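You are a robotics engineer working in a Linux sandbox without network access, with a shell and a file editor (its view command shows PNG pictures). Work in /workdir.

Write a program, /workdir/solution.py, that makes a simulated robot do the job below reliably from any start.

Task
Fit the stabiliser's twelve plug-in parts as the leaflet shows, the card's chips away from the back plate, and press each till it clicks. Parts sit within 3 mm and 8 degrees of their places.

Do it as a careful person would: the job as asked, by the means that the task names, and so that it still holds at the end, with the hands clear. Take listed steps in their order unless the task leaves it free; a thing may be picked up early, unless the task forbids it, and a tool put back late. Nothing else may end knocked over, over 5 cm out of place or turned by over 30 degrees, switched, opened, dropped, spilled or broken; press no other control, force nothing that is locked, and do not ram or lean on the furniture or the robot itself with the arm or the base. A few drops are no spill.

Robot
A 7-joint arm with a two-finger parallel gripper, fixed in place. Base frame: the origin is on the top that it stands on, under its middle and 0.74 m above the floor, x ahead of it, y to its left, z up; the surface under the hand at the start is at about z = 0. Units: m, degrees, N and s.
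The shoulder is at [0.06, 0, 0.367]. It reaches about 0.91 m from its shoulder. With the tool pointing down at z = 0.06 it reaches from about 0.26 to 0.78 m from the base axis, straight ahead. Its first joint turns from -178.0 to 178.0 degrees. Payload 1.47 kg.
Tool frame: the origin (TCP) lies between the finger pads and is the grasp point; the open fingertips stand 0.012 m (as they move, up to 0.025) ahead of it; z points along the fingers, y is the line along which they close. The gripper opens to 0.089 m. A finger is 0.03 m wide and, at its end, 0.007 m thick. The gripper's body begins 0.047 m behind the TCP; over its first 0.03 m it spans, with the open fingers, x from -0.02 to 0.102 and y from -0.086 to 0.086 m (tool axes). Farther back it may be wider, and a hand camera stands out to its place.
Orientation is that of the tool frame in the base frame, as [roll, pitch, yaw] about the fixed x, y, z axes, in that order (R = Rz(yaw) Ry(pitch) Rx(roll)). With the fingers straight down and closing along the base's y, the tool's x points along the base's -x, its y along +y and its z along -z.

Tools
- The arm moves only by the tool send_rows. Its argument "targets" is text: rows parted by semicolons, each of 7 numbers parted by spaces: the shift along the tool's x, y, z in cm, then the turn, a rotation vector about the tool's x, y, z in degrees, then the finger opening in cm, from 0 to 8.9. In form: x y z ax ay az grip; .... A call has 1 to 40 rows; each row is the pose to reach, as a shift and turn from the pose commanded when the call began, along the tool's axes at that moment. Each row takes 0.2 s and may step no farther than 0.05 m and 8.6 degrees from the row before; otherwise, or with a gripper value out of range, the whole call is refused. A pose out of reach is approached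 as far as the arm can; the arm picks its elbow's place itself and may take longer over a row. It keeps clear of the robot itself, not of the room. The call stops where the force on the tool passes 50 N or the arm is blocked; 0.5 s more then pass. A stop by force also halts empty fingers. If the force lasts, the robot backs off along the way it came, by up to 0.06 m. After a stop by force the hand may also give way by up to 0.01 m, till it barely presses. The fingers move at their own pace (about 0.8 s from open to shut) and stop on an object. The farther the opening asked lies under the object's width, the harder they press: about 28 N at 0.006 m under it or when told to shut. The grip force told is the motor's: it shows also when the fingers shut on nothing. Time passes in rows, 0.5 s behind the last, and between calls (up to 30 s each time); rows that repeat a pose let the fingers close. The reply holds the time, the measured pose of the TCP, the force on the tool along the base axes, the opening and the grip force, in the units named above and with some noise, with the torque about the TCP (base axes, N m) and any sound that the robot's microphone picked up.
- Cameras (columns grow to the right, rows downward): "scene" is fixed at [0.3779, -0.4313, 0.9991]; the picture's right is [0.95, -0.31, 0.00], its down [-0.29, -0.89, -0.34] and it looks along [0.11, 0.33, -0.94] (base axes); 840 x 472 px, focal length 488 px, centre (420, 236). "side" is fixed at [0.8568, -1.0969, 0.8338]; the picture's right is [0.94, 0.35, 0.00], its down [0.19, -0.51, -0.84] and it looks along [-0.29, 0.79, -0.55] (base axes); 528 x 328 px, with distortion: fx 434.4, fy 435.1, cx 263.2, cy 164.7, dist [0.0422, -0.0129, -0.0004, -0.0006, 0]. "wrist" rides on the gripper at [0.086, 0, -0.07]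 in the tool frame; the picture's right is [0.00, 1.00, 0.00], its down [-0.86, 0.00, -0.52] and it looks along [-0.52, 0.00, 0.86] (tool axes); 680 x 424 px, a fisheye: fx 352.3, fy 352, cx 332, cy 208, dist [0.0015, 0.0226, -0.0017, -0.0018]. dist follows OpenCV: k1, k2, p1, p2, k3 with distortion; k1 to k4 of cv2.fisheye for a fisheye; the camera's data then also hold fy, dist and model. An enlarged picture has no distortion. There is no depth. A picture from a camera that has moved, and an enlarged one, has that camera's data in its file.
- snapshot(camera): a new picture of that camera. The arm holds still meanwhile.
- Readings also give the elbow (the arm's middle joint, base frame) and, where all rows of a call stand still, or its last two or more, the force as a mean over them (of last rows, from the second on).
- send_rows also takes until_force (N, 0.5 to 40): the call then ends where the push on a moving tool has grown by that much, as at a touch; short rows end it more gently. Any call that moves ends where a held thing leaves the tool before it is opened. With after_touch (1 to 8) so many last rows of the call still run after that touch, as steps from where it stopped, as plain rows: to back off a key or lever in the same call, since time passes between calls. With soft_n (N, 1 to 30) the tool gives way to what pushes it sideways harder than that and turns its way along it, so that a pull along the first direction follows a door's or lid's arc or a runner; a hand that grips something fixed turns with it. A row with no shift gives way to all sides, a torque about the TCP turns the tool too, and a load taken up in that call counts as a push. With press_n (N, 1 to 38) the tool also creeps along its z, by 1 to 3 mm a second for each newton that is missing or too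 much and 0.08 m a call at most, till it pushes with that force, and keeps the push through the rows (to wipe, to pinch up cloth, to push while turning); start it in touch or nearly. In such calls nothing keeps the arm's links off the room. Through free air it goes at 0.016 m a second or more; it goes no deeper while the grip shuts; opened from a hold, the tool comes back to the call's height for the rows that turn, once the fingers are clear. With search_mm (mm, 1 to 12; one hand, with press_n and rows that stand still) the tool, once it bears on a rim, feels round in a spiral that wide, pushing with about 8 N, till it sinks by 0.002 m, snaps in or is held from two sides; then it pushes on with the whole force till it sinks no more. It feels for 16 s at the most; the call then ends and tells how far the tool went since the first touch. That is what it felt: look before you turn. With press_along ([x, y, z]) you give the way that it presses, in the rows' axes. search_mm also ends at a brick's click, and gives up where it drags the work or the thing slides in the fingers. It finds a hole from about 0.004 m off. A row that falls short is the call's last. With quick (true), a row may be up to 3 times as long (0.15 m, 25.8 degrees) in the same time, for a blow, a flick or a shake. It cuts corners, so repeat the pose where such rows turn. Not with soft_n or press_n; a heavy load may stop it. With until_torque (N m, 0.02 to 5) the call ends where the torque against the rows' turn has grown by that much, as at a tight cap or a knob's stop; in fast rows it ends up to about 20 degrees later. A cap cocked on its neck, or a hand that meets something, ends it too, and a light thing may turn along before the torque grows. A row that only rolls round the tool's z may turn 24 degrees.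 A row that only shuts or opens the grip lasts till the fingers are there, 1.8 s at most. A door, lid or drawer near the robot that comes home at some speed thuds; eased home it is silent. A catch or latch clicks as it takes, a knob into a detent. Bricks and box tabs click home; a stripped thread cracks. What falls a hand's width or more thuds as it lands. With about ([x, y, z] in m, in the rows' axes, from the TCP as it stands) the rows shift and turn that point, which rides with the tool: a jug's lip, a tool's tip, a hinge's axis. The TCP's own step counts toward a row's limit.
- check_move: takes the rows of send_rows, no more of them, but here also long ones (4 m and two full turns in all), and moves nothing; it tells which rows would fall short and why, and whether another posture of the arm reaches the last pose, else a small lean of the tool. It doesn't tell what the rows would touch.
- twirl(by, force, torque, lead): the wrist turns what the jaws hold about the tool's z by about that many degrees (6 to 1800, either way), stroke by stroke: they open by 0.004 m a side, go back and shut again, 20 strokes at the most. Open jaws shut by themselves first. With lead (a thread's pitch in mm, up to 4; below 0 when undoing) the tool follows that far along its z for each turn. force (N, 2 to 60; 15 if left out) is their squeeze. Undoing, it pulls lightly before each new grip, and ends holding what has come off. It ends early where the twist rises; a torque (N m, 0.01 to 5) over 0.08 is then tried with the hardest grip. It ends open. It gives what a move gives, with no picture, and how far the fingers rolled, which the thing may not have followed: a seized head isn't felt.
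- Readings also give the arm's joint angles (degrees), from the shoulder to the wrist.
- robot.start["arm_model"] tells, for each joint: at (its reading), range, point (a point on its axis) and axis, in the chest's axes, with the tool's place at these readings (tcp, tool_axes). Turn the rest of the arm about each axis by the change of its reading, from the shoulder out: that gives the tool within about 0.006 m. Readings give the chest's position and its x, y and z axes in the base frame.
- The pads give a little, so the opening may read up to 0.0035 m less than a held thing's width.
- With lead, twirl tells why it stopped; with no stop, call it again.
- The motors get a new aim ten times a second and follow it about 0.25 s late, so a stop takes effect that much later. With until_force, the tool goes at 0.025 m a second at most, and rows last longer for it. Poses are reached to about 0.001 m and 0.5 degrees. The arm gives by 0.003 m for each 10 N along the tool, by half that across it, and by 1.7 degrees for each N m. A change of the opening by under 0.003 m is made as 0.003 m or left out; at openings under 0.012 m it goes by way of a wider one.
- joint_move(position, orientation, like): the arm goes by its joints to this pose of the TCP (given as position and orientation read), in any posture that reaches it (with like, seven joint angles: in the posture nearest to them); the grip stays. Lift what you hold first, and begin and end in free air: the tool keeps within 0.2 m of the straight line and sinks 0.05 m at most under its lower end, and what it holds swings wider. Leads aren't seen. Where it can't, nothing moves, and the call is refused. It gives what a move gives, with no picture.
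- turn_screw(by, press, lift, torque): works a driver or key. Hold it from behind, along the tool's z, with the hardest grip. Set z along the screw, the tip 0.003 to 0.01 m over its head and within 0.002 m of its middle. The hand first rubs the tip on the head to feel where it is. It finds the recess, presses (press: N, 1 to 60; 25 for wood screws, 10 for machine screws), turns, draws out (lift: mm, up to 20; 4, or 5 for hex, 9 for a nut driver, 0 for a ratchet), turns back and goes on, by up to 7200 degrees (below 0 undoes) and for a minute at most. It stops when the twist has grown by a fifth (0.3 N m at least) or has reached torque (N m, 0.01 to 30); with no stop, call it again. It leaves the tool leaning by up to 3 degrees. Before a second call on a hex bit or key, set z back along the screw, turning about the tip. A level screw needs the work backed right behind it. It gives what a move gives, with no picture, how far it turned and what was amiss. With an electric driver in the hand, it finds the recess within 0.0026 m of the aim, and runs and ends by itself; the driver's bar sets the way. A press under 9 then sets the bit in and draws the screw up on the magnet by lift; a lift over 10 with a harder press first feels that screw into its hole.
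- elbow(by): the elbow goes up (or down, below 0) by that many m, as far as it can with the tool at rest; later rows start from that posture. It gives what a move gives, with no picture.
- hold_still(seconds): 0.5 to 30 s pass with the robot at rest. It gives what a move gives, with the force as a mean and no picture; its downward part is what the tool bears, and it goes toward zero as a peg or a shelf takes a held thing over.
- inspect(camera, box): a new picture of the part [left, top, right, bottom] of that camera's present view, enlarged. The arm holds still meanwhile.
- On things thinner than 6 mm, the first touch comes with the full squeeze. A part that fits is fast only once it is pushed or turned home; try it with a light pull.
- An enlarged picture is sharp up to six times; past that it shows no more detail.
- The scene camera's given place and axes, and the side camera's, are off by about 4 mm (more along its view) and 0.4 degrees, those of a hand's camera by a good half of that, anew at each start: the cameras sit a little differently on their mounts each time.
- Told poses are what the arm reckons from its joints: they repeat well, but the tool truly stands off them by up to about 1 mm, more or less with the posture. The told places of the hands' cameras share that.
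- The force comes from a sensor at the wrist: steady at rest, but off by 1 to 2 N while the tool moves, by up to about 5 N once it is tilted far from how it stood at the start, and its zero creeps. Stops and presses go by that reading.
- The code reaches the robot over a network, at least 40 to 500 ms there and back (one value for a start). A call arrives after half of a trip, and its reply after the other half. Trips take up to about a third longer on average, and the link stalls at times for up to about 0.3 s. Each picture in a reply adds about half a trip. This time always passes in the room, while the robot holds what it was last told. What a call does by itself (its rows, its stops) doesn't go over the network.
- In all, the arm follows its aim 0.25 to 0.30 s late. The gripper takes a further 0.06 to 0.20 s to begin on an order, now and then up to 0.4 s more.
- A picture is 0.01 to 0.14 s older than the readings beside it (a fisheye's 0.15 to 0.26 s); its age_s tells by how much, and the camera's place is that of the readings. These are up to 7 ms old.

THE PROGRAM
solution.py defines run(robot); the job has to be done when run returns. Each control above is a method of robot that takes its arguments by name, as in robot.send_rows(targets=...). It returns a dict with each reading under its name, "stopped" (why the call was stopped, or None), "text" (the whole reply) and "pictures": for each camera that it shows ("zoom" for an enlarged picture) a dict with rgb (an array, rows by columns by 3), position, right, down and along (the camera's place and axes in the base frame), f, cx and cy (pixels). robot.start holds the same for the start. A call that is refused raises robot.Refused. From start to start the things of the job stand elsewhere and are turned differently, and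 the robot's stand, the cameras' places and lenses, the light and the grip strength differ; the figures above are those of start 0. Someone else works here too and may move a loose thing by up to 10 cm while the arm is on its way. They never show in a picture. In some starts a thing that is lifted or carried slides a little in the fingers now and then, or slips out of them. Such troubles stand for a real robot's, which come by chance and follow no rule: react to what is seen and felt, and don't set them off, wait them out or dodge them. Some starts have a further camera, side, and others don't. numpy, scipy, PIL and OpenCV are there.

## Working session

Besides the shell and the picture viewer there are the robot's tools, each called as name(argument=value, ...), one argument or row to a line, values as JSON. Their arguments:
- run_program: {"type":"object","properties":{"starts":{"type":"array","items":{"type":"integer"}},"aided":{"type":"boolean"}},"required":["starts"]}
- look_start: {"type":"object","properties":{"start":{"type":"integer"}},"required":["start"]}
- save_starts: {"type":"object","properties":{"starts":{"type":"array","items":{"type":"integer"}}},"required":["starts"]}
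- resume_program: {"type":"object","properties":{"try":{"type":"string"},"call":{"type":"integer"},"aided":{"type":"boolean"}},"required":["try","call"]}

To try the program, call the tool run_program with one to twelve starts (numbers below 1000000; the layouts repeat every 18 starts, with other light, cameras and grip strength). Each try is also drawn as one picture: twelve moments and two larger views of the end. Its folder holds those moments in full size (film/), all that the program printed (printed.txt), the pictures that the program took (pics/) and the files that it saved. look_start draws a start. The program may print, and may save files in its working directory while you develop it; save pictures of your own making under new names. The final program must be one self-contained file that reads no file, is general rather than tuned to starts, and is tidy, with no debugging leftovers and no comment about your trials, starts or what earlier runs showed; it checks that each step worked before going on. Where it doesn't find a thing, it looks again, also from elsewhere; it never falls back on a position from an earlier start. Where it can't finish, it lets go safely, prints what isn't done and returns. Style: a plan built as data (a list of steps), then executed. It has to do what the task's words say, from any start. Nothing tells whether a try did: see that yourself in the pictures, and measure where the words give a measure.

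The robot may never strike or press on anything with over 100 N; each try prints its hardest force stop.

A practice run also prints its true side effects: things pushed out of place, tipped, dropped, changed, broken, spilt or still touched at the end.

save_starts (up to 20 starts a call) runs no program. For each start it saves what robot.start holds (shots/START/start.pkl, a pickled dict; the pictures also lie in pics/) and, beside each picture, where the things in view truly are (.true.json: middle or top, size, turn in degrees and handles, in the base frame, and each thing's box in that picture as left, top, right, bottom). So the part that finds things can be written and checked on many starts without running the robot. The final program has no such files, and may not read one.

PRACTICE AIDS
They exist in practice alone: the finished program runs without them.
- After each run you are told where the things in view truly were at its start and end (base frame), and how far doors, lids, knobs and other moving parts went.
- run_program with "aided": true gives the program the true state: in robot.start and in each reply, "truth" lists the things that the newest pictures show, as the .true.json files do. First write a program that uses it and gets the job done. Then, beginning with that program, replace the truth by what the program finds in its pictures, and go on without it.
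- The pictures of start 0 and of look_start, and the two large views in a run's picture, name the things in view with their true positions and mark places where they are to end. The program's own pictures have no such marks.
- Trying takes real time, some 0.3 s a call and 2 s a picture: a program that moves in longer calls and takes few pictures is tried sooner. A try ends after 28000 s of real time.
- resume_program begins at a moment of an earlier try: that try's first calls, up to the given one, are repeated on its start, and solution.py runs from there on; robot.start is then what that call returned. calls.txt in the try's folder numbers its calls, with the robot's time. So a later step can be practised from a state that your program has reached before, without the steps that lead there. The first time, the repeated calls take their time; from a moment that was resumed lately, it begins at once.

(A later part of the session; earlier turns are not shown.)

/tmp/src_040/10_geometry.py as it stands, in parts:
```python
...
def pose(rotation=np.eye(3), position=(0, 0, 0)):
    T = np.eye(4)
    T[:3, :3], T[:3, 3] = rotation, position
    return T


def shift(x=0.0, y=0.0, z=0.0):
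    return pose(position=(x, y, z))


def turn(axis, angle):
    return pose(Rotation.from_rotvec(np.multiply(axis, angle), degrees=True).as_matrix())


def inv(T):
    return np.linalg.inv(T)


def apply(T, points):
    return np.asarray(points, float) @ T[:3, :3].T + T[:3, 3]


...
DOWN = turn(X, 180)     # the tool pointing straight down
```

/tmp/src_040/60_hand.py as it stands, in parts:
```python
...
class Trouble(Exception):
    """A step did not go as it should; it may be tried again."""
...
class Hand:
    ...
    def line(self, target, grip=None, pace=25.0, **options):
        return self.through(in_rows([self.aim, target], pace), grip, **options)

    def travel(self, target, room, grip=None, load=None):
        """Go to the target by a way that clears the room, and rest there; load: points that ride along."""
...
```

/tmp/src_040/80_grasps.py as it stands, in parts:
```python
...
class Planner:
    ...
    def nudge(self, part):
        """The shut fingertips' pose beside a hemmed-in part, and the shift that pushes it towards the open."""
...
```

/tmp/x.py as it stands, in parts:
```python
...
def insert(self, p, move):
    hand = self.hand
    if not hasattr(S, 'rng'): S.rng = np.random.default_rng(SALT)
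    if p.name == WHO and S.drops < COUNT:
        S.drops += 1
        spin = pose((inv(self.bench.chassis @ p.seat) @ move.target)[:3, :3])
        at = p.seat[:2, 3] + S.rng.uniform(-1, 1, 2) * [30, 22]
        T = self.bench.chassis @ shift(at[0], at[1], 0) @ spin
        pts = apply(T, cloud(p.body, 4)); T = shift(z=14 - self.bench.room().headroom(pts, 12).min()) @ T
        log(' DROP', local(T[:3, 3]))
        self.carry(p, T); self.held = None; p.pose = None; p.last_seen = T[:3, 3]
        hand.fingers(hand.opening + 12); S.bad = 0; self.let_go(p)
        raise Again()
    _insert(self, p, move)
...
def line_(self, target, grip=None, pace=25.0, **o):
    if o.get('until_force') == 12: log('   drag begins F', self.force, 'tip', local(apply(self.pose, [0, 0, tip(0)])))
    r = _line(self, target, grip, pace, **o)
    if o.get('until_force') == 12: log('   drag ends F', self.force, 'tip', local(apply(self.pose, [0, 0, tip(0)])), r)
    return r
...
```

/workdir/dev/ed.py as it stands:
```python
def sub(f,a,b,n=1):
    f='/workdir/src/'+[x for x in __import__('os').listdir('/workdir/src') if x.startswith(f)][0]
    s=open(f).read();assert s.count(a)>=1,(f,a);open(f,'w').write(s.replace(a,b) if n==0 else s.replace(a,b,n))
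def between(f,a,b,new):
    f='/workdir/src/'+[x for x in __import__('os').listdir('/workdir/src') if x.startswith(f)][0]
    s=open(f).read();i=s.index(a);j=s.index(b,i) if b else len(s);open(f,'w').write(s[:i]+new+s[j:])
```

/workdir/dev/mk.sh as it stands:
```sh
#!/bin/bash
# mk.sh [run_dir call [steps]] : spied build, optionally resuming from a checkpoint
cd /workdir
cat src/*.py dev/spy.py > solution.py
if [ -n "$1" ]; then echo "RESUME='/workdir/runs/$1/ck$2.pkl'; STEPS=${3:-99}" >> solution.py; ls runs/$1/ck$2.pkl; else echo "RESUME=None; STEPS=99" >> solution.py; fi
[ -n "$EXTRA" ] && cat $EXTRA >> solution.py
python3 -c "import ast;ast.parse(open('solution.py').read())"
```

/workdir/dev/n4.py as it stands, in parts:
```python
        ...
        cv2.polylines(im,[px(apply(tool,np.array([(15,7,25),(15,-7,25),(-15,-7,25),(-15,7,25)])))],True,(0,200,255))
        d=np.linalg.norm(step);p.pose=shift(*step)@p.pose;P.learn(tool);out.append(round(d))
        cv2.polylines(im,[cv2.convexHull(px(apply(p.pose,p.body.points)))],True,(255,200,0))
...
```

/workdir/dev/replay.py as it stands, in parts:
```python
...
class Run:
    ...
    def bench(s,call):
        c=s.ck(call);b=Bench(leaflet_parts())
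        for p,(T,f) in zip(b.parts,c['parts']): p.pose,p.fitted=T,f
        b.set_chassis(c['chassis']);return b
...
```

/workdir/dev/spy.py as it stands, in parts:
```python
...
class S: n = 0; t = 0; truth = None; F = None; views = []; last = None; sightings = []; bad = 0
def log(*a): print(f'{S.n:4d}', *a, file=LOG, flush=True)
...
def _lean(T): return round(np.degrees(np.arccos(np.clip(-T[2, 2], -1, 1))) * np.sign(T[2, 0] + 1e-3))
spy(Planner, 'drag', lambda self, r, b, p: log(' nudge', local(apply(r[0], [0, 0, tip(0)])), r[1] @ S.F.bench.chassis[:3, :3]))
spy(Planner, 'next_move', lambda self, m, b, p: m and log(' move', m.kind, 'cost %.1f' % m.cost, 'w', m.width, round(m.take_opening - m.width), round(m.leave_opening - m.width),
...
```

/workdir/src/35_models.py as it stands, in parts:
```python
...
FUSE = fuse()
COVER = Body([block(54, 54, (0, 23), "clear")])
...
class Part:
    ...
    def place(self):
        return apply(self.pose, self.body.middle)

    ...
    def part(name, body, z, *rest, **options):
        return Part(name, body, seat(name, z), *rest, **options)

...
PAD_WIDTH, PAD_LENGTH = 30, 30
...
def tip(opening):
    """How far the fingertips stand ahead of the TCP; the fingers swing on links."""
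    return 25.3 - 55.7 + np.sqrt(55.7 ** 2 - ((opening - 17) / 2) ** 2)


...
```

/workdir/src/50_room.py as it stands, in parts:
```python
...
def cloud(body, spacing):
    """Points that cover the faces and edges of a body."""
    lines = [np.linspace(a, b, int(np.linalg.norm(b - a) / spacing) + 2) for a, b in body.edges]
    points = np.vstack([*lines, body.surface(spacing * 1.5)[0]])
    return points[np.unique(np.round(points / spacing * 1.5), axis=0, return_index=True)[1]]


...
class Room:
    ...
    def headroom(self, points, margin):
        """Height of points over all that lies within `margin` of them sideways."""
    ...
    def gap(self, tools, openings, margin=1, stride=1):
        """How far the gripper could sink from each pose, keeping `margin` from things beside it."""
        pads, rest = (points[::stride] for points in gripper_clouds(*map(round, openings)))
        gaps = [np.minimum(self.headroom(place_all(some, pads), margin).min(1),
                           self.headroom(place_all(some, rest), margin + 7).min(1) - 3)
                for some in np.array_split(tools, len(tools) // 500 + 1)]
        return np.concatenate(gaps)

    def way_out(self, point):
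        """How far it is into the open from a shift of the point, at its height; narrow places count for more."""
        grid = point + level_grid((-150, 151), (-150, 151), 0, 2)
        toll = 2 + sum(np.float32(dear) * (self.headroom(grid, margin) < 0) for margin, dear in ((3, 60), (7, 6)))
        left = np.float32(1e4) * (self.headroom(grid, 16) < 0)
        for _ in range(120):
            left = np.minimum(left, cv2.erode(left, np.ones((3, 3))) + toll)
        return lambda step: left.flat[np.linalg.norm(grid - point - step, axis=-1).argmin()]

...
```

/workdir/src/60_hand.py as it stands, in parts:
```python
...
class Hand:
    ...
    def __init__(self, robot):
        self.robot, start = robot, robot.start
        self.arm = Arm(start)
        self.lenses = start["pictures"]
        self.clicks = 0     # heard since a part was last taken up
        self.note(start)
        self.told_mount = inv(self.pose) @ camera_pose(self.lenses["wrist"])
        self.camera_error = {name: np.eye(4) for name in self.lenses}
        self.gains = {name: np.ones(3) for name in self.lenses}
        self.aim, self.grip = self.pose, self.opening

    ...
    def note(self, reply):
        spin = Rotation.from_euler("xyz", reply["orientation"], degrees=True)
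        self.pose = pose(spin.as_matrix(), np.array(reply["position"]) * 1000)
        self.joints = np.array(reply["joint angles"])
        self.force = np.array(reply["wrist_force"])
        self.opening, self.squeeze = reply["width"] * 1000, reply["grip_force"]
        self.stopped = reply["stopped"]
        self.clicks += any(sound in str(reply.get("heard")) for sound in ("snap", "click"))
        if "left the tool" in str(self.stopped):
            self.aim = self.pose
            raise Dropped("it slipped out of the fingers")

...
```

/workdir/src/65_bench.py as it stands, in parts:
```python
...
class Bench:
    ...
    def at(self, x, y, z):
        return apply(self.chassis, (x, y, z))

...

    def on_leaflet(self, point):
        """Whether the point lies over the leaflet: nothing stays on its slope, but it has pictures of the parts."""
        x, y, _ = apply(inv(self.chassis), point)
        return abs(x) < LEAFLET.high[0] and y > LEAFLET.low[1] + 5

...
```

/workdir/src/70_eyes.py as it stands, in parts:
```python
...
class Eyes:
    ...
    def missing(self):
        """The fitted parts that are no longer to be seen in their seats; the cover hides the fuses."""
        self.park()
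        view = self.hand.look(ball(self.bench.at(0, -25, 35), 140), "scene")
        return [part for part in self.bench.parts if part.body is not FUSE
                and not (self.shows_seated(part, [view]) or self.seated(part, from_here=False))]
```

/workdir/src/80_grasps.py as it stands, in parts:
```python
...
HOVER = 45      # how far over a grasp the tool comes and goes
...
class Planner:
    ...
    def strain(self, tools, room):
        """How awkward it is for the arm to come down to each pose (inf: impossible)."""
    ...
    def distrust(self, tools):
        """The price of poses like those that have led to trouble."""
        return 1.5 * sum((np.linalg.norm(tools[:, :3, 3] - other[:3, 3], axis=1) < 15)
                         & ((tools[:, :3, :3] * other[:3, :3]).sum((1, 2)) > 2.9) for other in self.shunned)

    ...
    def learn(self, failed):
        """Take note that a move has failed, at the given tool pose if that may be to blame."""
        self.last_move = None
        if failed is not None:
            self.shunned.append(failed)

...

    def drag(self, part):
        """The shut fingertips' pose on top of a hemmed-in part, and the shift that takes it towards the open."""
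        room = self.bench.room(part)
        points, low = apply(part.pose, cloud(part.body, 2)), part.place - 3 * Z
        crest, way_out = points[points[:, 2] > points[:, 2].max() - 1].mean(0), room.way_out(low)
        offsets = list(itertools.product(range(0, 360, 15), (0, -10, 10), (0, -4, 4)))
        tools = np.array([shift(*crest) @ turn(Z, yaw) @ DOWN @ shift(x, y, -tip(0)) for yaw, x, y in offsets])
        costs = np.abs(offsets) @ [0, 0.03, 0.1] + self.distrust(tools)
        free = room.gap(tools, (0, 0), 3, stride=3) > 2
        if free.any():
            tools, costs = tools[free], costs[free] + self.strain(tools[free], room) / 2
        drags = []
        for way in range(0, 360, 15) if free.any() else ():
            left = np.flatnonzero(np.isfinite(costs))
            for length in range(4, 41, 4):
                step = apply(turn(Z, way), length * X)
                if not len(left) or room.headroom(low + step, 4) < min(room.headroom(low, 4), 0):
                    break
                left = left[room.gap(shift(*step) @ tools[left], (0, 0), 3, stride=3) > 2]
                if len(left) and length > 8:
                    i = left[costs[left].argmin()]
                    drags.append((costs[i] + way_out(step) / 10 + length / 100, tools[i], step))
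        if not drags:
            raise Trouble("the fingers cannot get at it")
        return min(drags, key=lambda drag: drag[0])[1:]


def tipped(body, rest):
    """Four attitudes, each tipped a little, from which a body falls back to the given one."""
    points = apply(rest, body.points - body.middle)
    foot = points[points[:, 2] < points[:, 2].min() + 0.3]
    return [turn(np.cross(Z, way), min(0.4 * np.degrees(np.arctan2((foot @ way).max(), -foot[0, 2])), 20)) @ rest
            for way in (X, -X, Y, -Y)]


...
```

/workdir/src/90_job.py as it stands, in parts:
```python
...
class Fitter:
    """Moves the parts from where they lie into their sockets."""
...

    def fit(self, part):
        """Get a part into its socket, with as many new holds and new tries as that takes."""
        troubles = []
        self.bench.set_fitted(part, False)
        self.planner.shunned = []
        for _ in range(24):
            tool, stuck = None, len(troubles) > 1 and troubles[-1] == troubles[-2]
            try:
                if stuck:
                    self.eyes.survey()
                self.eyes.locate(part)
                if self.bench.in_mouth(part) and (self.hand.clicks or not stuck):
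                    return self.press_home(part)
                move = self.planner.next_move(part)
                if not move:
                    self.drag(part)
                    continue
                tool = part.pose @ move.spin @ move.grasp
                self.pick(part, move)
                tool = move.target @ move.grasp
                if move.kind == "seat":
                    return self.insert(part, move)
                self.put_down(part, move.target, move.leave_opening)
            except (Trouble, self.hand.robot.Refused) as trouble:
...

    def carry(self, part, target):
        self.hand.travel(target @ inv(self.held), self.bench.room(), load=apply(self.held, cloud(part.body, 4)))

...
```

```bash
cd /workdir; cat > dev/dl.sh <<'E'
grep "DROP\|study\|nudge\|drag\|move\|SAID\|pop\|stopped\|END\|limit" runs/$1*/log.txt | sed 's/\[.0\.[^]]*.\]//; s/truth-est/t/; s/  */ /g; s/cost.*//' | cut -c1-110 | head -${2:-90}
E
bash dev/dl.sh 042 70
```

```text
 569 study True at [ 120.9 -290.1 12.5] up [ 0 0 10] t [-0.3 0.4 0.5]
 569 move seat 
 579 DROP [ -7.2 -17.2 78. ]
 607 study True at [-32. -77.6 31.1] up [ 0 10 0] t [-0. 0.5 -0.2]
 607 nudge [-30.8 -75.2 38.7] [ 5.2 -19.3 0. ]
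 611 drag begins F [-2.8 -1.4 4.5] tip [-30.7 -74.8 38.1]
 612 drag ends F [-2.7 1.8 6.6] tip [-25. -92. 38.9] True
 620 study True at [-28.7 -78.2 31.1] up [ 0 10 0] t [-0.2 0.1 -0.2]
 620 nudge [-27.8 -75.7 38.7] [ 5.2 -19.3 0. ]
 624 drag begins F [-2.7 -1.5 4.5] tip [-27.2 -75.4 38.1]
 625 drag ends F [-1.8 0.8 5.7] tip [-21.6 -93.4 38.7] True
 632 study True at [-28.3 -77.3 31.1] up [ 0 10 0] t [-0.7 0.3 -0.2]
 632 nudge [-23.2 -84.8 38.7] [ 0.1 -20. 0. ]
 637 drag begins F [-2.4 -1.8 4.8] tip [-22.6 -84.7 38. ]
 638 drag ends F tip [ -22.1 -104.1 38.3] True
 645 study True at [-26.8 -74.6 31.1] up [ 0 10 0] t [-0.2 0.6 -0.2]
 645 nudge [-30.2 -71.1 38.7] [ 0.1 -20. 0. ]
 649 drag begins F [-2.7 -1.6 4.7] tip [-30. -71.2 37.9]
 650 drag ends F [-1.8 2. 5.4] tip [-30. -89.5 38.7] True
 657 study True at [-26.4 -73.8 31.1] up [ 0 10 0] t [-0.6 -0.3 -0.2]
 657 nudge [-30. -72.3 38.7] [ 0.1 -24. 0. ]
 662 drag begins F [-1.7 -1.2 4.5] tip [-29.6 -72.2 38. ]
 663 drag ends F [-1.4 -0.5 1.6] tip [-31.3 -94.1 37. ] False
 670 study True at [-26.8 -73. 31.1] up [ 0 10 0] t [-0.2 -0. -0.2]
 670 nudge [-28. -59.7 38.7] [ 0. -12. 0.]
 675 drag begins F [-1.9 -1.3 4.5] tip [-26.7 -59.6 38.1]
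 676 drag ends F [-1.9 2.1 4. ] tip [-26.9 -70.2 38.2] True
 684 study True at [-26.6 -73. 31.1] up [10 0 0] t [-0.4 -0.1 -0.2]
 684 nudge [-26.6 -60.3 38.7] [ 0.1 -24. 0. ]
 688 drag begins F [-1.8 -1.5 4.5] tip [-25.4 -60. 38. ]
 689 drag ends F tip [-25.7 -82.5 38. ] True
 696 study True at [-26.4 -72.8 31.1] up [ 0 10 0] t [-0.6 -0.2 -0.2]
 696 nudge [-27.6 -80.9 38.7] [ 0.1 -24. 0. ]
 700 drag begins F [-2.4 -1.5 5. ] tip [-27.5 -81.3 38.1]
 701 drag ends F [-1.4 -0.7 2.6] tip [ -27.5 -105.3 37.1] True
 711 study True at [-26.5 -67.6 31.1] up [ 0 10 0] t [-0.5 0.6 -0.2]
 711 nudge [-30.5 -55. 38.7] [ 0.1 -28. 0. ]
 716 drag begins F [-2.3 -1.2 4.4] tip [-29.6 -54.9 38.1]
 717 drag ends F [-2.6 3.1 6.5] tip [-29.7 -81.3 39.3] True
 725 study True at [-26.5 -67.8 31.1] up [ 0 10 0] t [-0.5 0.7 -0.2]
 725 nudge [-24.8 -54.6 38.7] [ -3.1 -11.6 0. ]
 729 drag begins F [-3.3 -1. 4.7] tip [-24.3 -54.4 38. ]
 730 drag ends F [-1.8 2.4 4.1] tip [-27.3 -64.3 38.1] True
 737 study True at [-26.3 -68.1 31.1] up [ 0 10 0] t [-0.7 0. -0.2]
 737 nudge [-30.3 -55.4 38.7] [ 0.1 -28. 0. ]
 741 drag begins F [-2.2 -0.9 4.3] tip [-29.6 -55.1 38.2]
 742 drag ends F [-2.4 3.7 4.6] tip [-30.2 -80.7 38.5] True
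 749 study True at [-26.9 -69.9 31.1] up [ 0 10 0] t [-1.1 0.8 -0.2]
 749 nudge [-26.9 -57.2 38.7] [ 0.1 -28. 0. ]
 755 drag begins F [-2.6 -0.9 4. ] tip [-26.2 -56.7 37.9]
 756 drag ends F [-2. 2. 4.5] tip [-26.2 -83.6 37.9] True
 766 study True at [-26.2 -69. 30.9] up [6 8 0] t [ 0.2 -0. -0. ]
 766 nudge [-27.1 -77.1 38.7] [ 0.1 -28. 0. ]
 771 drag begins F [-2.3 0. 3.6] tip [-26.4 -77. 38. ]
 772 drag ends F [-1.5 -0.2 -1. ] tip [-28.2 -88.4 38. ] False
 782 study True at [-26.6 -67.4 31.1] up [ 0 10 0] t [-0.4 0.4 -0.2]
 782 nudge [-26.6 -54.9 38.7] [ 0.1 -28. 0. ]
 786 drag begins F [-2.4 -1.3 4. ] tip [-25.7 -54.7 37.9]
 787 drag ends F [-1.3 1.8 4.8] tip [-25.6 -81.6 38.4] True
 794 study True at [-25.9 -67.2 31.1] up [ 0 10 0] t [-1.1 0.2 -0.2]
 794 nudge [-24.4 -53.9 38.7] [ -3.1 -11.6 0. ]
 798 drag begins F [-2.8 -1.4 4. ] tip [-24.1 -53.5 38.3]
 799 drag ends F [-1.4 2.1 2.6] tip [-26.6 -63.5 38.1] True
 806 study True at [-26.2 -67.6 31.1] up [ 0 10 0] t [-0.8 0.5 -0.2]
 806 nudge [-27.5 -75.8 38.7] [ 0.1 -28. 0. ]
 810 drag begins F [-2.7 -1.6 4.2] tip [-27.3 -75.5 38.1]
 811 drag ends F [-1.4 0. 2.7] tip [-27.8 -86.3 37.9] False
 819 study True at [-28.5 -67.4 31.1] up [ 0 10 0] t [-0.5 0.4 -0.2]
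 819 nudge [-21.9 -56.3 38.7] [ 6. 10.4 -0. ]
 824 drag begins F [-3.1 -1.5 3.9] tip [-21.5 -56.3 38. ]
```

```bash
cd /workdir; grep -h "stopped" runs/042_start110/spy.txt | grep -v "as much as was asked" | cut -c1-250 | head -3
```

```text
772 send_rows 10 {'until_force': 12} t=1428.2 p=[361.8 233.6  62.7] F=[-1.5, -0.2, -1.0] w=0.0/0.1  stopped in row 6: the force on the tool passed its limit at 50 N (the readings are from after the stop)  q=[ 39  20  -1 146   2  14 111]
```

View /workdir/dev/out2.png

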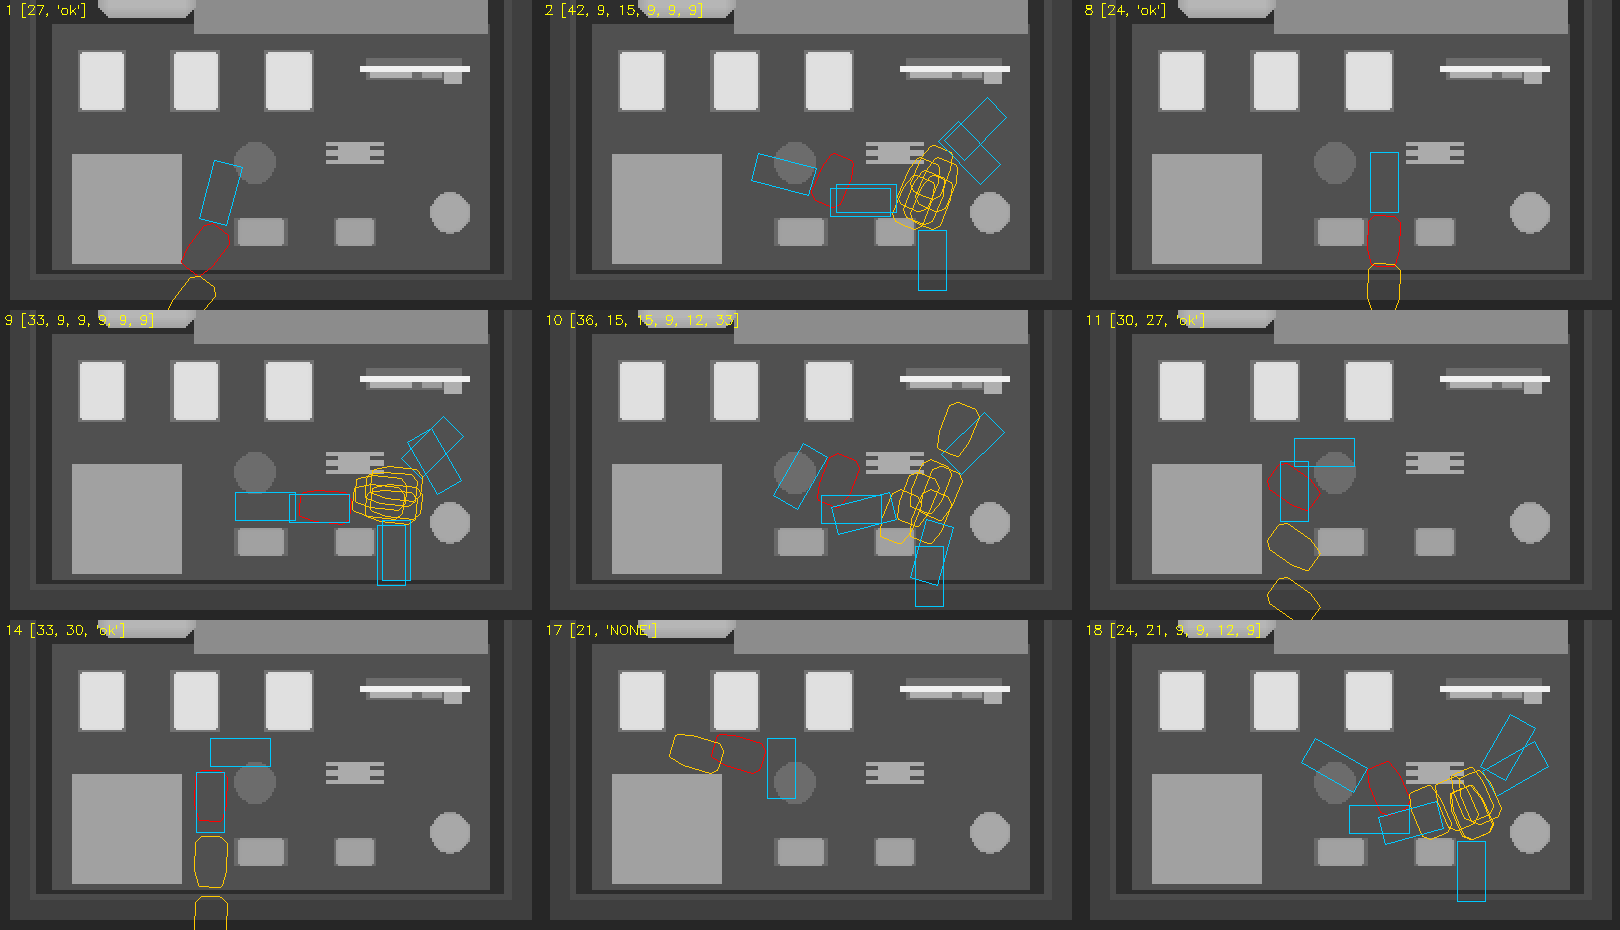

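```bash
cd /workdir && python3 - <<'E'
import sys;sys.path.insert(0,'/workdir/dev')
from ed import *
sub('50','self.headroom(grid, 16) < 0','self.headroom(grid, 24) < 0')
between('80','    def drag(self, part):','def tipped','''    def nudge(self, part):
        """The shut fingertips' pose beside a hemmed-in part, and the shift that pushes it towards the open."""
        room = self.bench.room(part)
        points, low = apply(part.pose, cloud(part.body, 1.5)), part.place - 3 * Z
        top, way_out = points[:, 2].max() - part.place[2], room.way_out(low)
        flanks, pushes = ((0, PAD_WIDTH / 2, 7), (90, 7, PAD_WIDTH / 2)), []
        for way in range(0, 360, 15):
            frame = shift(*part.place) @ turn(Z, way)
            steps, local = np.arange(0, 46, 3)[:, None] * frame[:3, 0], apply(inv(frame), points)
            slides, left = room.headroom(low + steps, 3) >= min(room.headroom(low, 3), 0), list(map(way_out, steps))
            for (yaw, ahead, aside), side, rise in itertools.product(flanks, (0, -0.5, 0.5, -1, 1), (0, 0.65)):
                met = local[(np.abs(local[:, 1] - side * aside) < aside + 1) & (local[:, 2] > rise * top - 1), 0]
                tool = frame @ shift(met.min(initial=0) - ahead - 2, side * aside, rise * top + tip(0))
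                tool = tool @ turn(Z, yaw) @ DOWN
                free = room.gap(np.array([shift(*step) @ tool for step in steps]), (0, 0), 2, stride=3) > 0.7
                for i in np.flatnonzero(np.logical_and.accumulate(free & slides))[3:]:
                    cost = left[i - 1] / 10 + abs(side) + rise + i / 30
                    pushes += [(cost, tool @ turn(Z, roll), steps[i]) for roll in (0, 180)]
        if pushes:
            costs, tools, steps = map(np.array, zip(*pushes))
            costs += self.strain(tools, room) / 2 + self.distrust(tools)
            if np.isfinite(costs.min()):
                return tools[costs.argmin()], steps[costs.argmin()]
        raise Trouble("the fingers cannot get at it")


''')
between('90','    def drag(self, part):','    def carry','''    def nudge(self, part):
        """Push a part that the fingers cannot get round towards the open."""
        hand = self.hand
        tool, step = self.planner.nudge(part)
        hand.travel(shift(z=HOVER) @ tool, self.bench.room(), grip=0)
        if hand.line(tool, pace=4, until_force=5):
            hand.line(shift(*step) @ tool, pace=2, until_force=5)
            part.pose = shift(*(hand.pose - tool)[:2, 3]) @ part.pose
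        self.planner.learn(tool)
        hand.line(shift(z=HOVER) @ hand.aim, pace=10)

''')
sub('90','self.drag(part)','self.nudge(part)')
sub('90','''    def fit(self, part):
        """Get a part''','''    def fit(self, part):
        """Seat a part, and after it those near any place where one was heard to pop out meanwhile."""
        self.seat(part)
        for _ in range(2):
            pops, self.hand.pops = self.hand.pops, []
            for other in self.bench.exposed_near(pops):
                self.seat(other)

    def seat(self, part):
        """Get a part''')
sub('60','''        self.clicks = 0     # heard since a part was last taken up
''','''        self.clicks = 0     # heard since a part was last taken up
        self.pops = []      # where the tool was when a part was heard to leave its seat
''')
sub('60','''        if "left the tool"''','''        if "pop" in str(reply.get("heard")):
            self.pops.append(self.pose[:3, 3])
        if "left the tool"''')
sub('65','''    def on_leaflet(self''','''    def exposed(self):
        """The fitted parts, less the fuses once the cover hides them."""
        covered = any(part.fitted for part in self.parts if part.body is COVER)
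        return [part for part in self.parts if part.fitted and not (covered and part.body is FUSE)]

    def exposed_near(self, points):
        return [part for part in self.exposed()
                if any(np.hypot(*(point - part.place)[:2]) < part.body.radius + 40 for point in points)]

    def on_leaflet(self''')
sub('70','''in their seats; the cover hides the fuses."""''','''in their seats."""''')
sub('70','''        return [part for part in self.bench.parts if part.body is not FUSE
                and not (self''','''        return [part for part in self.bench.exposed()
                if not (self''')
E
sed -i "s/spy(Planner, 'drag'/spy(Planner, 'nudge'/" dev/spy.py; sed -i 's/P.drag/P.nudge/; s/shift(\*step)@p.pose/shift(*step*(d-3)\/d)@p.pose/' dev/n4.py; sed -i "s/o.get('until_force') == 12/pace == 2 and o.get('until_force') == 5/" dev/drop3.py; cd dev; (timeout 570 python3 -u n4.py 'pilot lamp' 0 20 > /tmp/a.txt 2>&1 & timeout 570 python3 -u n4.py 'heat sink' 0 24 > /tmp/b.txt 2>&1; wait); cat /tmp/a.txt; echo; cat /tmp/b.txt; cd ..;  (echo "SALT=1; WHO='pilot lamp'; COUNT=6"; cat dev/drop3.py) > /tmp/x.py; EXTRA=/tmp/x.py dev/mk.sh 036_start110 563 1
```

```text
1 [36, 'ok'] 3s
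2 [24, 45, 'ok'] 4s
8 [33, 'ok'] 1s
9 [33, 9, 9, 9, 18, 9] 20s
10 [27, 27, 9, 9, 9, 9] 22s
11 [33, 42, 'ok'] 7s
14 [33, 42, 'ok'] 4s
17 [21, 'NONE'] 4s
18 [24, 24, 9, 9, 9, 9] 22s
19 [36, 'ok'] 4s

1 [15, 9, 9, 'ok'] 23s
4 [9, 9, 9, 9, 9, 9] 57s
9 [9, 9, 9, 'ok'] 26s
12 [9, 'ok'] 10s
runs/036_start110/ck563.pkl
```

resume_program(
  try="036_start110",
  call=563,
  aided=true,
)

```text
start 110: the program ran to its end; ended at 1662 s after 323 calls; force stops 0; side effects: none; picture: runs/043_start110/film.png
truly, at the start (base frame, m): blue relay middle [0.302, 0.194, 0.022], turned -152.0 degrees; orange relay middle [0.1, 0.424, 0.022], turned 120.0 degrees; black relay middle [0.213, 0.398, 0.022], turned 171.0 degrees; cartridge fuse middle [0.205, 0.29, 0.023], turned 0.0 degrees; cartridge fuse middle [0.135, 0.29, 0.023], turned 0.0 degrees; fuse cover middle [0.168, 0.232, 0.023], turned 168.0 degrees; control card middle [0.58, 0.376, 0.034], turned 0.0 degrees; green link block middle [0.6, 0.302, 0.018], turned -71.0 degrees; grey link block middle [0.556, 0.164, 0.018], turned -160.0 degrees; pilot lamp middle [0.621, 0.256, 0.019], turned 67.0 degrees; heat sink middle [0.584, 0.197, 0.016], turned -9.0 degrees; trimmer cap middle [0.679, 0.261, 0.019], turned -149.0 degrees
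truly, at the end (base frame, m): blue relay middle [0.305, 0.326, 0.045], turned 1.0 degrees; orange relay middle [0.352, 0.327, 0.045], turned 0.0 degrees; black relay middle [0.399, 0.327, 0.045], turned 0.0 degrees; cartridge fuse middle [0.318, 0.275, 0.036], turned 0.0 degrees; cartridge fuse middle [0.319, 0.249, 0.036], turned 0.0 degrees; fuse cover middle [0.318, 0.262, 0.035], turned -90.0 degrees; control card middle [0.462, 0.329, 0.046], turned 0.0 degrees; green link block middle [0.385, 0.25, 0.035], turned 0.0 degrees; grey link block middle [0.432, 0.25, 0.035], turned 0.0 degrees; pilot lamp middle [0.353, 0.294, 0.031], turned 3.0 degrees; heat sink middle [0.432, 0.29, 0.036], turned 0.0 degrees; trimmer cap middle [0.48, 0.26, 0.041], turned 145.0 degrees; stabiliser chassis middle [0.39, 0.322, 0.036], turned 0.0 degrees; stabiliser job board middle [0.39, 0.31, 0.011], turned 0.0 degrees; stabiliser leaflet middle [0.39, 0.58, 0.133], turned 0.0 degrees
Could not fit the pilot lamp: no hold on it suits its socket.
Not done: fit the pilot lamp
```

```bash
cd /workdir; bash dev/dl.sh 043 200 | grep -v "drag begins" | sed 's/ t \[.*//; s/drag ends F//' | head -100
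```

```text
 569 study True at [ 120.9 -290. 12.5] up [ 0 0 10]
 569 move seat 
 578 DROP [ -7.2 -17.2 78. ]
 605 study True at [-32.3 -32.5 31.1] up [ 0 10 0]
 605 nudge [-11.7 -22.4 36.3] [-6.3 -6.4 0. ]
 610  [-1.2 -0.7 -0.3] tip [-17.8 -29. 36.4] True
 617 study True at [-31. -34.2 31.1] up [ 0 10 0]
 617 nudge [-12.2 -23.3 36.3] [-7.8 -4.5 -0. ]
 621  [-1.1 -0.1 -0.5] tip [-20. -27.9 36.3] True
 628 study True at [-30.7 -34.3 31.1] up [ 0 10 0]
 628 nudge [-10.5 -28.8 36.3] [-8.7 -2.4 -0. ]
 632  [-1.1 -0.1 -0.8] tip [-19. -31. 36.5] True
 639 study True at [-30.8 -34.3 31.1] up [ 0 10 0]
 639 nudge [ -3.4 -34.2 36.3] [-9. -0. -0.]
 645  tip [-11.8 -33.5 37.1] True
 652 study True at [-32.7 -34.6 31.1] up [ 0 10 0]
 652 nudge [ -8.9 -23.3 36.3] [ -6. -10.4 0. ]
 656  tip [-14.8 -33.6 37.2] True
 664 study True at [-32.7 -35. 31.1] up [-10 0 0]
 664 nudge [ -5. -27.4 36.3] [-8.7 -2.4 -0. ]
 668  [1. 0.9 0. ] tip [-12.8 -29.8 37.2] True
 675 study True at [-26.7 -37.2 31.1] up [ 0 10 0]
 675 nudge [ -7.8 -37.1 36.3] [-9. -0. -0.]
 679  [-1.2 0.3 0. ] tip [-16.7 -36.9 36.2] True
 686 study True at [-28.2 -36.5 31.1] up [ 0 10 0]
 686 nudge [ -7.5 -48.3 36.3] [-7.8 4.5 -0. ]
 690  [-1.5 -1.6 2.1] tip [-15. -44.3 37.9] True
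 701 study True at [-27.3 -37.2 31.2] up [-9 -3 0]
 701 nudge [-13.1 -45.3 36.4] [-7.8 4.5 -0. ]
 705  tip [-20.1 -41.2 36.8] True
 712 study True at [-27.8 -37. 31.1] up [ 0 10 0]
 712 nudge [-12.2 -41.2 36.3] [-8.7 2.3 -0. ]
 716  tip [-20. -38.3 37.3] True
 723 study True at [-28.3 -36.8 31.1] up [-10 0 0]
 723 nudge [ -7.4 -48.9 36.3] [-7.8 4.5 -0. ]
 728  [-1.5 -0.8 0.5] tip [-15.1 -44.5 36.6] True
 738 study True at [-34.4 -35. 31.1] up [ 0 10 0]
 738 nudge [-34.3 -64.5 36.3] 
 748 study True at [-34.4 -34.9 31.1] up [-10 0 0]
 748 nudge [-34.4 -64.4 36.3] 
 758 study True at [-34.1 -35. 31.1] up [ 0 10 0]
 758 nudge [-21.4 -53.3 36.3] [-2.4 8.7 -0. ]
 762  [-1.5 -1. 1.3] tip [-23.6 -45.3 37.4] False
 769 study True at [-34.1 -32.4 31.1] up [ 0 10 0]
 769 nudge [-26.5 -53.8 36.3] 
 774  [-1.4 -0.4 -0.4] tip [-26.3 -47.2 36.5] False
 781 study True at [-34.4 -30.4 31.1] up [ 0 10 0]
 781 nudge [-10.6 -33.1 36.3] [-8.7 2.3 -0. ]
 785  [0.9 0.3 1.1] tip [-17.3 -29.7 38. ] True
 792 study True at [-29.6 -31.1 31.1] up [ 0 10 0]
 792 nudge [-12.7 -26.5 36.3] [-8.7 -2.4 -0. ]
 796  tip [-20.8 -28.1 36.7] True
 803 study True at [-30.5 -31.2 31.1] up [ 0 10 0]
 803 nudge [-20.2 -49. 36.3] [-4.5 7.8 -0. ]
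 808  [-1.6 -2.3 2.5] tip [-24.5 -41.9 37.8] True
 816 study True at [-30.9 -29.7 31.1] up [ 0 10 0]
 816 nudge [ -7.9 -42.9 36.3] [-20.8 11.9 -0. ]
 821  [-1.8 -0.3 -1.3] tip [-13.1 -39.9 37.1] False
 828 study True at [-31.3 -29.2 31.1] up [ 0 10 0]
 828 nudge [ -8.3 -30.9 36.3] [-6.4 6.3 -0. ]
 832  [-1.1 -1.7 0.5] tip [-14.4 -24.7 37.2] True
 839 study True at [-27.8 -29.8 31.1] up [ 0 10 0]
 839 nudge [ -3.8 -29.8 36.3] [-9. -0. -0.]
 845  [-1.5 -0.6 2.6] tip [-12.6 -29.2 38.1] True
 853 study True at [-35.4 -29. 31.1] up [ 0 10 0]
 853 nudge [-11. -31.8 36.3] [-17.4 4.6 -0. ]
 857  [-2.1 -0.5 -1.5] tip [-21.1 -27.3 38.6] False
 864 study True at [-37.3 -29.2 31.1] up [ 0 10 0]
 864 nudge [-19.2 -34. 36.3] [-11.6 3.1 -0. ]
 871  [-1.6 -1.4 1.6] tip [-28.7 -31.2 38.1] False
 878 study True at [-37.3 -28.4 31.1] up [ 0 10 0]
 878 nudge [-20.9 -28.4 36.3] [-9. -0. -0.]
 884  tip [-29.2 -28. 37.6] True
 885 SAID Could not fit the pilot lamp: no hold on it suits its socket.
 885 SAID Not done: fit the pilot lamp
 886 END real 357
```

```bash
cd /workdir; sed -i 's/at = p.seat\[:2, 3\] + S.rng.uniform(-1, 1, 2) \* \[30, 22\]/at = p.seat[:2, 3] + S.rng.uniform(-1, 1, 2) * [25, 16] + [5, -24]/' dev/drop3.py; cat >> dev/drop3.py <<'E'
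_confirm = Fitter.confirm
def confirm_(self, p):
    _confirm(self, p)
    if p.name == WHO and not hasattr(S, 'popped'): S.popped = True; self.hand.pops.append(self.bench.at(-10, -55, 60))
Fitter.confirm = confirm_
E
(echo "SALT=2; WHO='pilot lamp'; COUNT=4"; cat dev/drop3.py) > /tmp/x.py; EXTRA=/tmp/x.py dev/mk.sh 036_start110 563 1
```

```text
runs/036_start110/ck563.pkl
```

resume_program(
  try="036_start110",
  call=563,
  aided=true,
)

```text
start 110: the program ran to its end; ended at 1654 s after 324 calls; force stops 0; side effects: none; picture: runs/044_start110/film.png
truly, at the start (base frame, m): blue relay middle [0.302, 0.194, 0.022], turned -152.0 degrees; orange relay middle [0.1, 0.424, 0.022], turned 120.0 degrees; black relay middle [0.213, 0.398, 0.022], turned 171.0 degrees; cartridge fuse middle [0.205, 0.29, 0.023], turned 0.0 degrees; cartridge fuse middle [0.135, 0.29, 0.023], turned 0.0 degrees; fuse cover middle [0.168, 0.232, 0.023], turned 168.0 degrees; control card middle [0.58, 0.376, 0.034], turned 0.0 degrees; green link block middle [0.6, 0.302, 0.018], turned -71.0 degrees; grey link block middle [0.556, 0.164, 0.018], turned -160.0 degrees; pilot lamp middle [0.621, 0.256, 0.019], turned 67.0 degrees; heat sink middle [0.584, 0.197, 0.016], turned -9.0 degrees; trimmer cap middle [0.679, 0.261, 0.019], turned -149.0 degrees
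truly, at the end (base frame, m): blue relay middle [0.305, 0.326, 0.045], turned 1.0 degrees; orange relay middle [0.352, 0.327, 0.045], turned 0.0 degrees; black relay middle [0.399, 0.327, 0.045], turned 0.0 degrees; cartridge fuse middle [0.318, 0.275, 0.036], turned 0.0 degrees; cartridge fuse middle [0.319, 0.249, 0.036], turned 0.0 degrees; fuse cover middle [0.318, 0.262, 0.035], turned -90.0 degrees; control card middle [0.462, 0.329, 0.046], turned 0.0 degrees; green link block middle [0.385, 0.25, 0.035], turned 0.0 degrees; grey link block middle [0.432, 0.25, 0.035], turned 0.0 degrees; pilot lamp middle [0.354, 0.298, 0.031], turned 171.0 degrees; heat sink middle [0.432, 0.29, 0.036], turned 0.0 degrees; trimmer cap middle [0.48, 0.26, 0.041], turned 145.0 degrees; stabiliser chassis middle [0.39, 0.322, 0.036], turned 0.0 degrees; stabiliser job board middle [0.39, 0.31, 0.011], turned 0.0 degrees; stabiliser leaflet middle [0.39, 0.58, 0.133], turned 0.0 degrees
Could not fit the pilot lamp: no hold on it suits its socket.
Not done: fit the pilot lamp
```

```bash
cd /workdir; bash dev/dl.sh 044 200 | grep -v "drag begins" | sed 's/ t \[.*//; s/drag ends F//' | head -100
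```

```text
 569 study True at [ 120.9 -290.2 12.5] up [ 0 0 10]
 569 move seat 
 578 DROP [-14.8 -67.4 60.1]
 605 study True at [-23.7 -30. 31.1] up [ 0 10 0]
 605 nudge [ 1.7 -29.9 36.3] [-9. -0. -0.]
 609  tip [ -6.6 -29.8 37.4] True
 617 study True at [-25.6 -29.9 31.1] up [ 0 10 0]
 617 nudge [ -3.7 -25.9 36.3] [-13. -7.5 -0. ]
 622  tip [-15.9 -32.3 38. ] True
 629 study True at [-26.6 -31.2 31.1] up [ 0 10 0]
 629 nudge [ -7.7 -26.1 36.3] [-8.7 -2.4 -0. ]
 633  [-1. -0.3 -0.1] tip [-15.9 -27.8 36.9] True
 640 study True at [-26.6 -31.1 31.1] up [ 0 10 0]
 640 nudge [ -9.2 -31. 36.3] [-9. -0. -0.]
 646  tip [-17.8 -31.2 37.1] True
 653 study True at [-27.6 -31.3 31.1] up [-10 0 0]
 653 nudge [ -3.2 -31.2 36.3] [-9. -0. -0.]
 657  tip [-10.2 -31.2 38.1] False
 664 study True at [-28. -32.1 31.1] up [ 0 10 0]
 664 nudge [ -5.8 -44.9 36.3] [-7.8 4.5 -0. ]
 668  tip [-13.2 -40.5 37.9] True
 675 study True at [-31.9 -30.3 31.1] up [-10 0 0]
 675 nudge [ -9.8 -43. 36.3] [-7.8 4.5 -0. ]
 680  tip [-17.7 -38.7 37.7] True
 687 study True at [-24.3 -32.4 31.1] up [ 0 10 0]
 687 nudge [ 0.5 -28.7 36.3] [-14.8 -14.9 0. ]
 691  [-1.2 -0.2 2.1] tip [ -9.2 -38.6 38.2] False
 698 study True at [-25.4 -33.5 31.1] up [ 0 10 0]
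 698 nudge [-10.2 -42.2 36.3] [-7.8 4.5 -0. ]
 702  tip [-18. -37.5 37.4] True
 709 study True at [-25.9 -33.2 31.1] up [ 0 10 0]
 709 nudge [-25.8 -54.6 36.3] 
 714  [-1.2 -0.2 1.7] tip [-25.1 -47.6 37.7] False
 722 study True at [-25.5 -32.5 31.1] up [ 0 10 0]
 722 nudge [-25.4 -54. 36.3] 
 726  [-1.3 0. -0.7] tip [-25. -48.2 36.7] False
 733 study True at [-25.6 -30.9 31.1] up [ 0 10 0]
 733 nudge [-15.4 -48.4 36.3] [-4.5 7.8 -0. ]
 737  [-1.9 -0.7 1.9] tip [-19.5 -41.1 37.8] False
 744 study True at [-25.3 -29.8 31.1] up [ 0 10 0]
 744 nudge [-10.5 -38.3 36.3] [-7.8 4.5 -0. ]
 748  tip [-17.5 -34.6 36.8] True
 755 study True at [-31.7 -27. 31.1] up [ 0 10 0]
 755 nudge [-31.6 -56.4 36.3] 
 760  tip [-31.4 -50.3 36.4] False
 767 study True at [-32.3 -24.2 31.1] up [ 0 10 0]
 767 nudge [-15.9 -39.2 36.3] [-18. -0. -0.]
 772  [-1.8 -0.6 2.8] tip [-29.5 -38.9 38.2] False
 779 study True at [-34.9 -24.4 31.1] up [ 0 10 0]
 779 nudge [-34.9 -53.7 36.3] 
 789 study True at [-35.2 -24.4 31.1] up [ 0 10 0]
 789 nudge [-13.6 -36.7 36.3] [-10.4 6. -0. ]
 793  tip [-18.4 -33.5 37.8] False
 800 study True at [-34.5 -24.7 31.1] up [ 0 10 0]
 800 nudge [-12.9 -37.1 36.3] [-13. 7.5 -0. ]
 805  tip [-18.2 -33.5 37.7] False
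 813 study True at [-23.5 -28.9 31.1] up [ 0 10 0]
 813 nudge [-10.8 -46.9 36.3] [-2.4 8.7 -0. ]
 818  [-1.6 0. -1.2] tip [-12.6 -40.4 37. ] False
 826 study True at [-22.6 -26.5 31.1] up [ 0 10 0]
 826 nudge [ 2.4 -26.4 36.3] [-9. -0. -0.]
 832  [-1.3 -0.6 2.1] tip [ -6. -25.6 37.9] True
 840 study True at [-27.6 -26.1 31.1] up [ 0 10 0]
 840 nudge [-27.6 -56.5 31.1] 
 845  [-1.9 -1.1 -1.3] tip [-27.2 -52.5 31.1] False
 852 study True at [-27.8 -24.4 31.1] up [ 0 10 0]
 852 nudge [-11.5 -31.8 36.3] [-24. -0.1 -0. ]
 856  [-2. 0.3 1.5] tip [-30.5 -30.7 38.3] False
 868 study True at [-32.5 -24.3 31.1] up [ 0 10 0]
 868 nudge [ -8.3 -27.8 36.3] [-18. -0. -0.]
 873  [-2.1 0.1 2. ] tip [-19.6 -27.2 38.1] False
 880 study True at [-36. -23.9 31.1] up [ 0 10 0]
 880 nudge [-21.7 -48.6 36.3] [-4.5 7.8 -0. ]
 885  [-1.2 -0.6 -1.2] tip [-23.6 -46. 36.5] False
 886 SAID Could not fit the pilot lamp: no hold on it suits its socket.
 886 SAID Not done: fit the pilot lamp
 887 END real 364
```

```bash
cd /workdir; python3 - <<'E'
import sys;sys.path.insert(0,'/workdir/dev')
from ed import *
sub('80','''            for (yaw, ahead, aside), side, rise in itertools.product(flanks, (0, -0.5, 0.5, -1, 1), (0, 0.65)):''','''            for (yaw, ahead, aside), side, rise in itertools.product(flanks, (0, -0.5, 0.5, -1, 1), (0, 0.25, 0.65)):''')
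sub('80','abs(side) + rise + i / 30','abs(side) + 2 * rise + i / 30')
E
(echo "SALT=7; WHO='pilot lamp'; COUNT=2"; cat dev/drop3.py | sed 's/\[5, -24\]/[22, -24]/; s/\[25, 16\]/[10, 14]/') > /tmp/x.py; EXTRA=/tmp/x.py dev/mk.sh 036_start110 563 1
```

```text
runs/036_start110/ck563.pkl
```

resume_program(
  try="036_start110",
  call=563,
  aided=true,
)

```text
start 110: the program ran to its end; ended at 1732 s after 360 calls; force stops 0; side effects: none; picture: runs/045_start110/film.png
truly, at the start (base frame, m): blue relay middle [0.302, 0.194, 0.022], turned -152.0 degrees; orange relay middle [0.1, 0.424, 0.022], turned 120.0 degrees; black relay middle [0.213, 0.398, 0.022], turned 171.0 degrees; cartridge fuse middle [0.205, 0.29, 0.023], turned 0.0 degrees; cartridge fuse middle [0.135, 0.29, 0.023], turned 0.0 degrees; fuse cover middle [0.168, 0.232, 0.023], turned 168.0 degrees; control card middle [0.58, 0.376, 0.034], turned 0.0 degrees; green link block middle [0.6, 0.302, 0.018], turned -71.0 degrees; grey link block middle [0.556, 0.164, 0.018], turned -160.0 degrees; pilot lamp middle [0.621, 0.256, 0.019], turned 67.0 degrees; heat sink middle [0.584, 0.197, 0.016], turned -9.0 degrees; trimmer cap middle [0.679, 0.261, 0.019], turned -149.0 degrees
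truly, at the end (base frame, m): blue relay middle [0.305, 0.326, 0.045], turned 2.0 degrees; orange relay middle [0.352, 0.327, 0.045], turned 0.0 degrees; black relay middle [0.399, 0.327, 0.045], turned 0.0 degrees; cartridge fuse middle [0.319, 0.275, 0.036], turned 0.0 degrees; cartridge fuse middle [0.319, 0.249, 0.036], turned 0.0 degrees; fuse cover middle [0.318, 0.262, 0.035], turned -90.0 degrees; control card middle [0.462, 0.329, 0.046], turned 0.0 degrees; green link block middle [0.385, 0.25, 0.035], turned 0.0 degrees; grey link block middle [0.433, 0.25, 0.036], turned -1.0 degrees; pilot lamp middle [0.444, 0.273, 0.031], turned 94.0 degrees; heat sink middle [0.432, 0.29, 0.036], turned 0.0 degrees; trimmer cap middle [0.48, 0.26, 0.041], turned 145.0 degrees; stabiliser chassis middle [0.39, 0.322, 0.036], turned 0.0 degrees; stabiliser job board middle [0.39, 0.31, 0.011], turned 0.0 degrees; stabiliser leaflet middle [0.39, 0.58, 0.133], turned 0.0 degrees
Could not fit the pilot lamp: no hold on it suits its socket.
Not done: fit the pilot lamp
```

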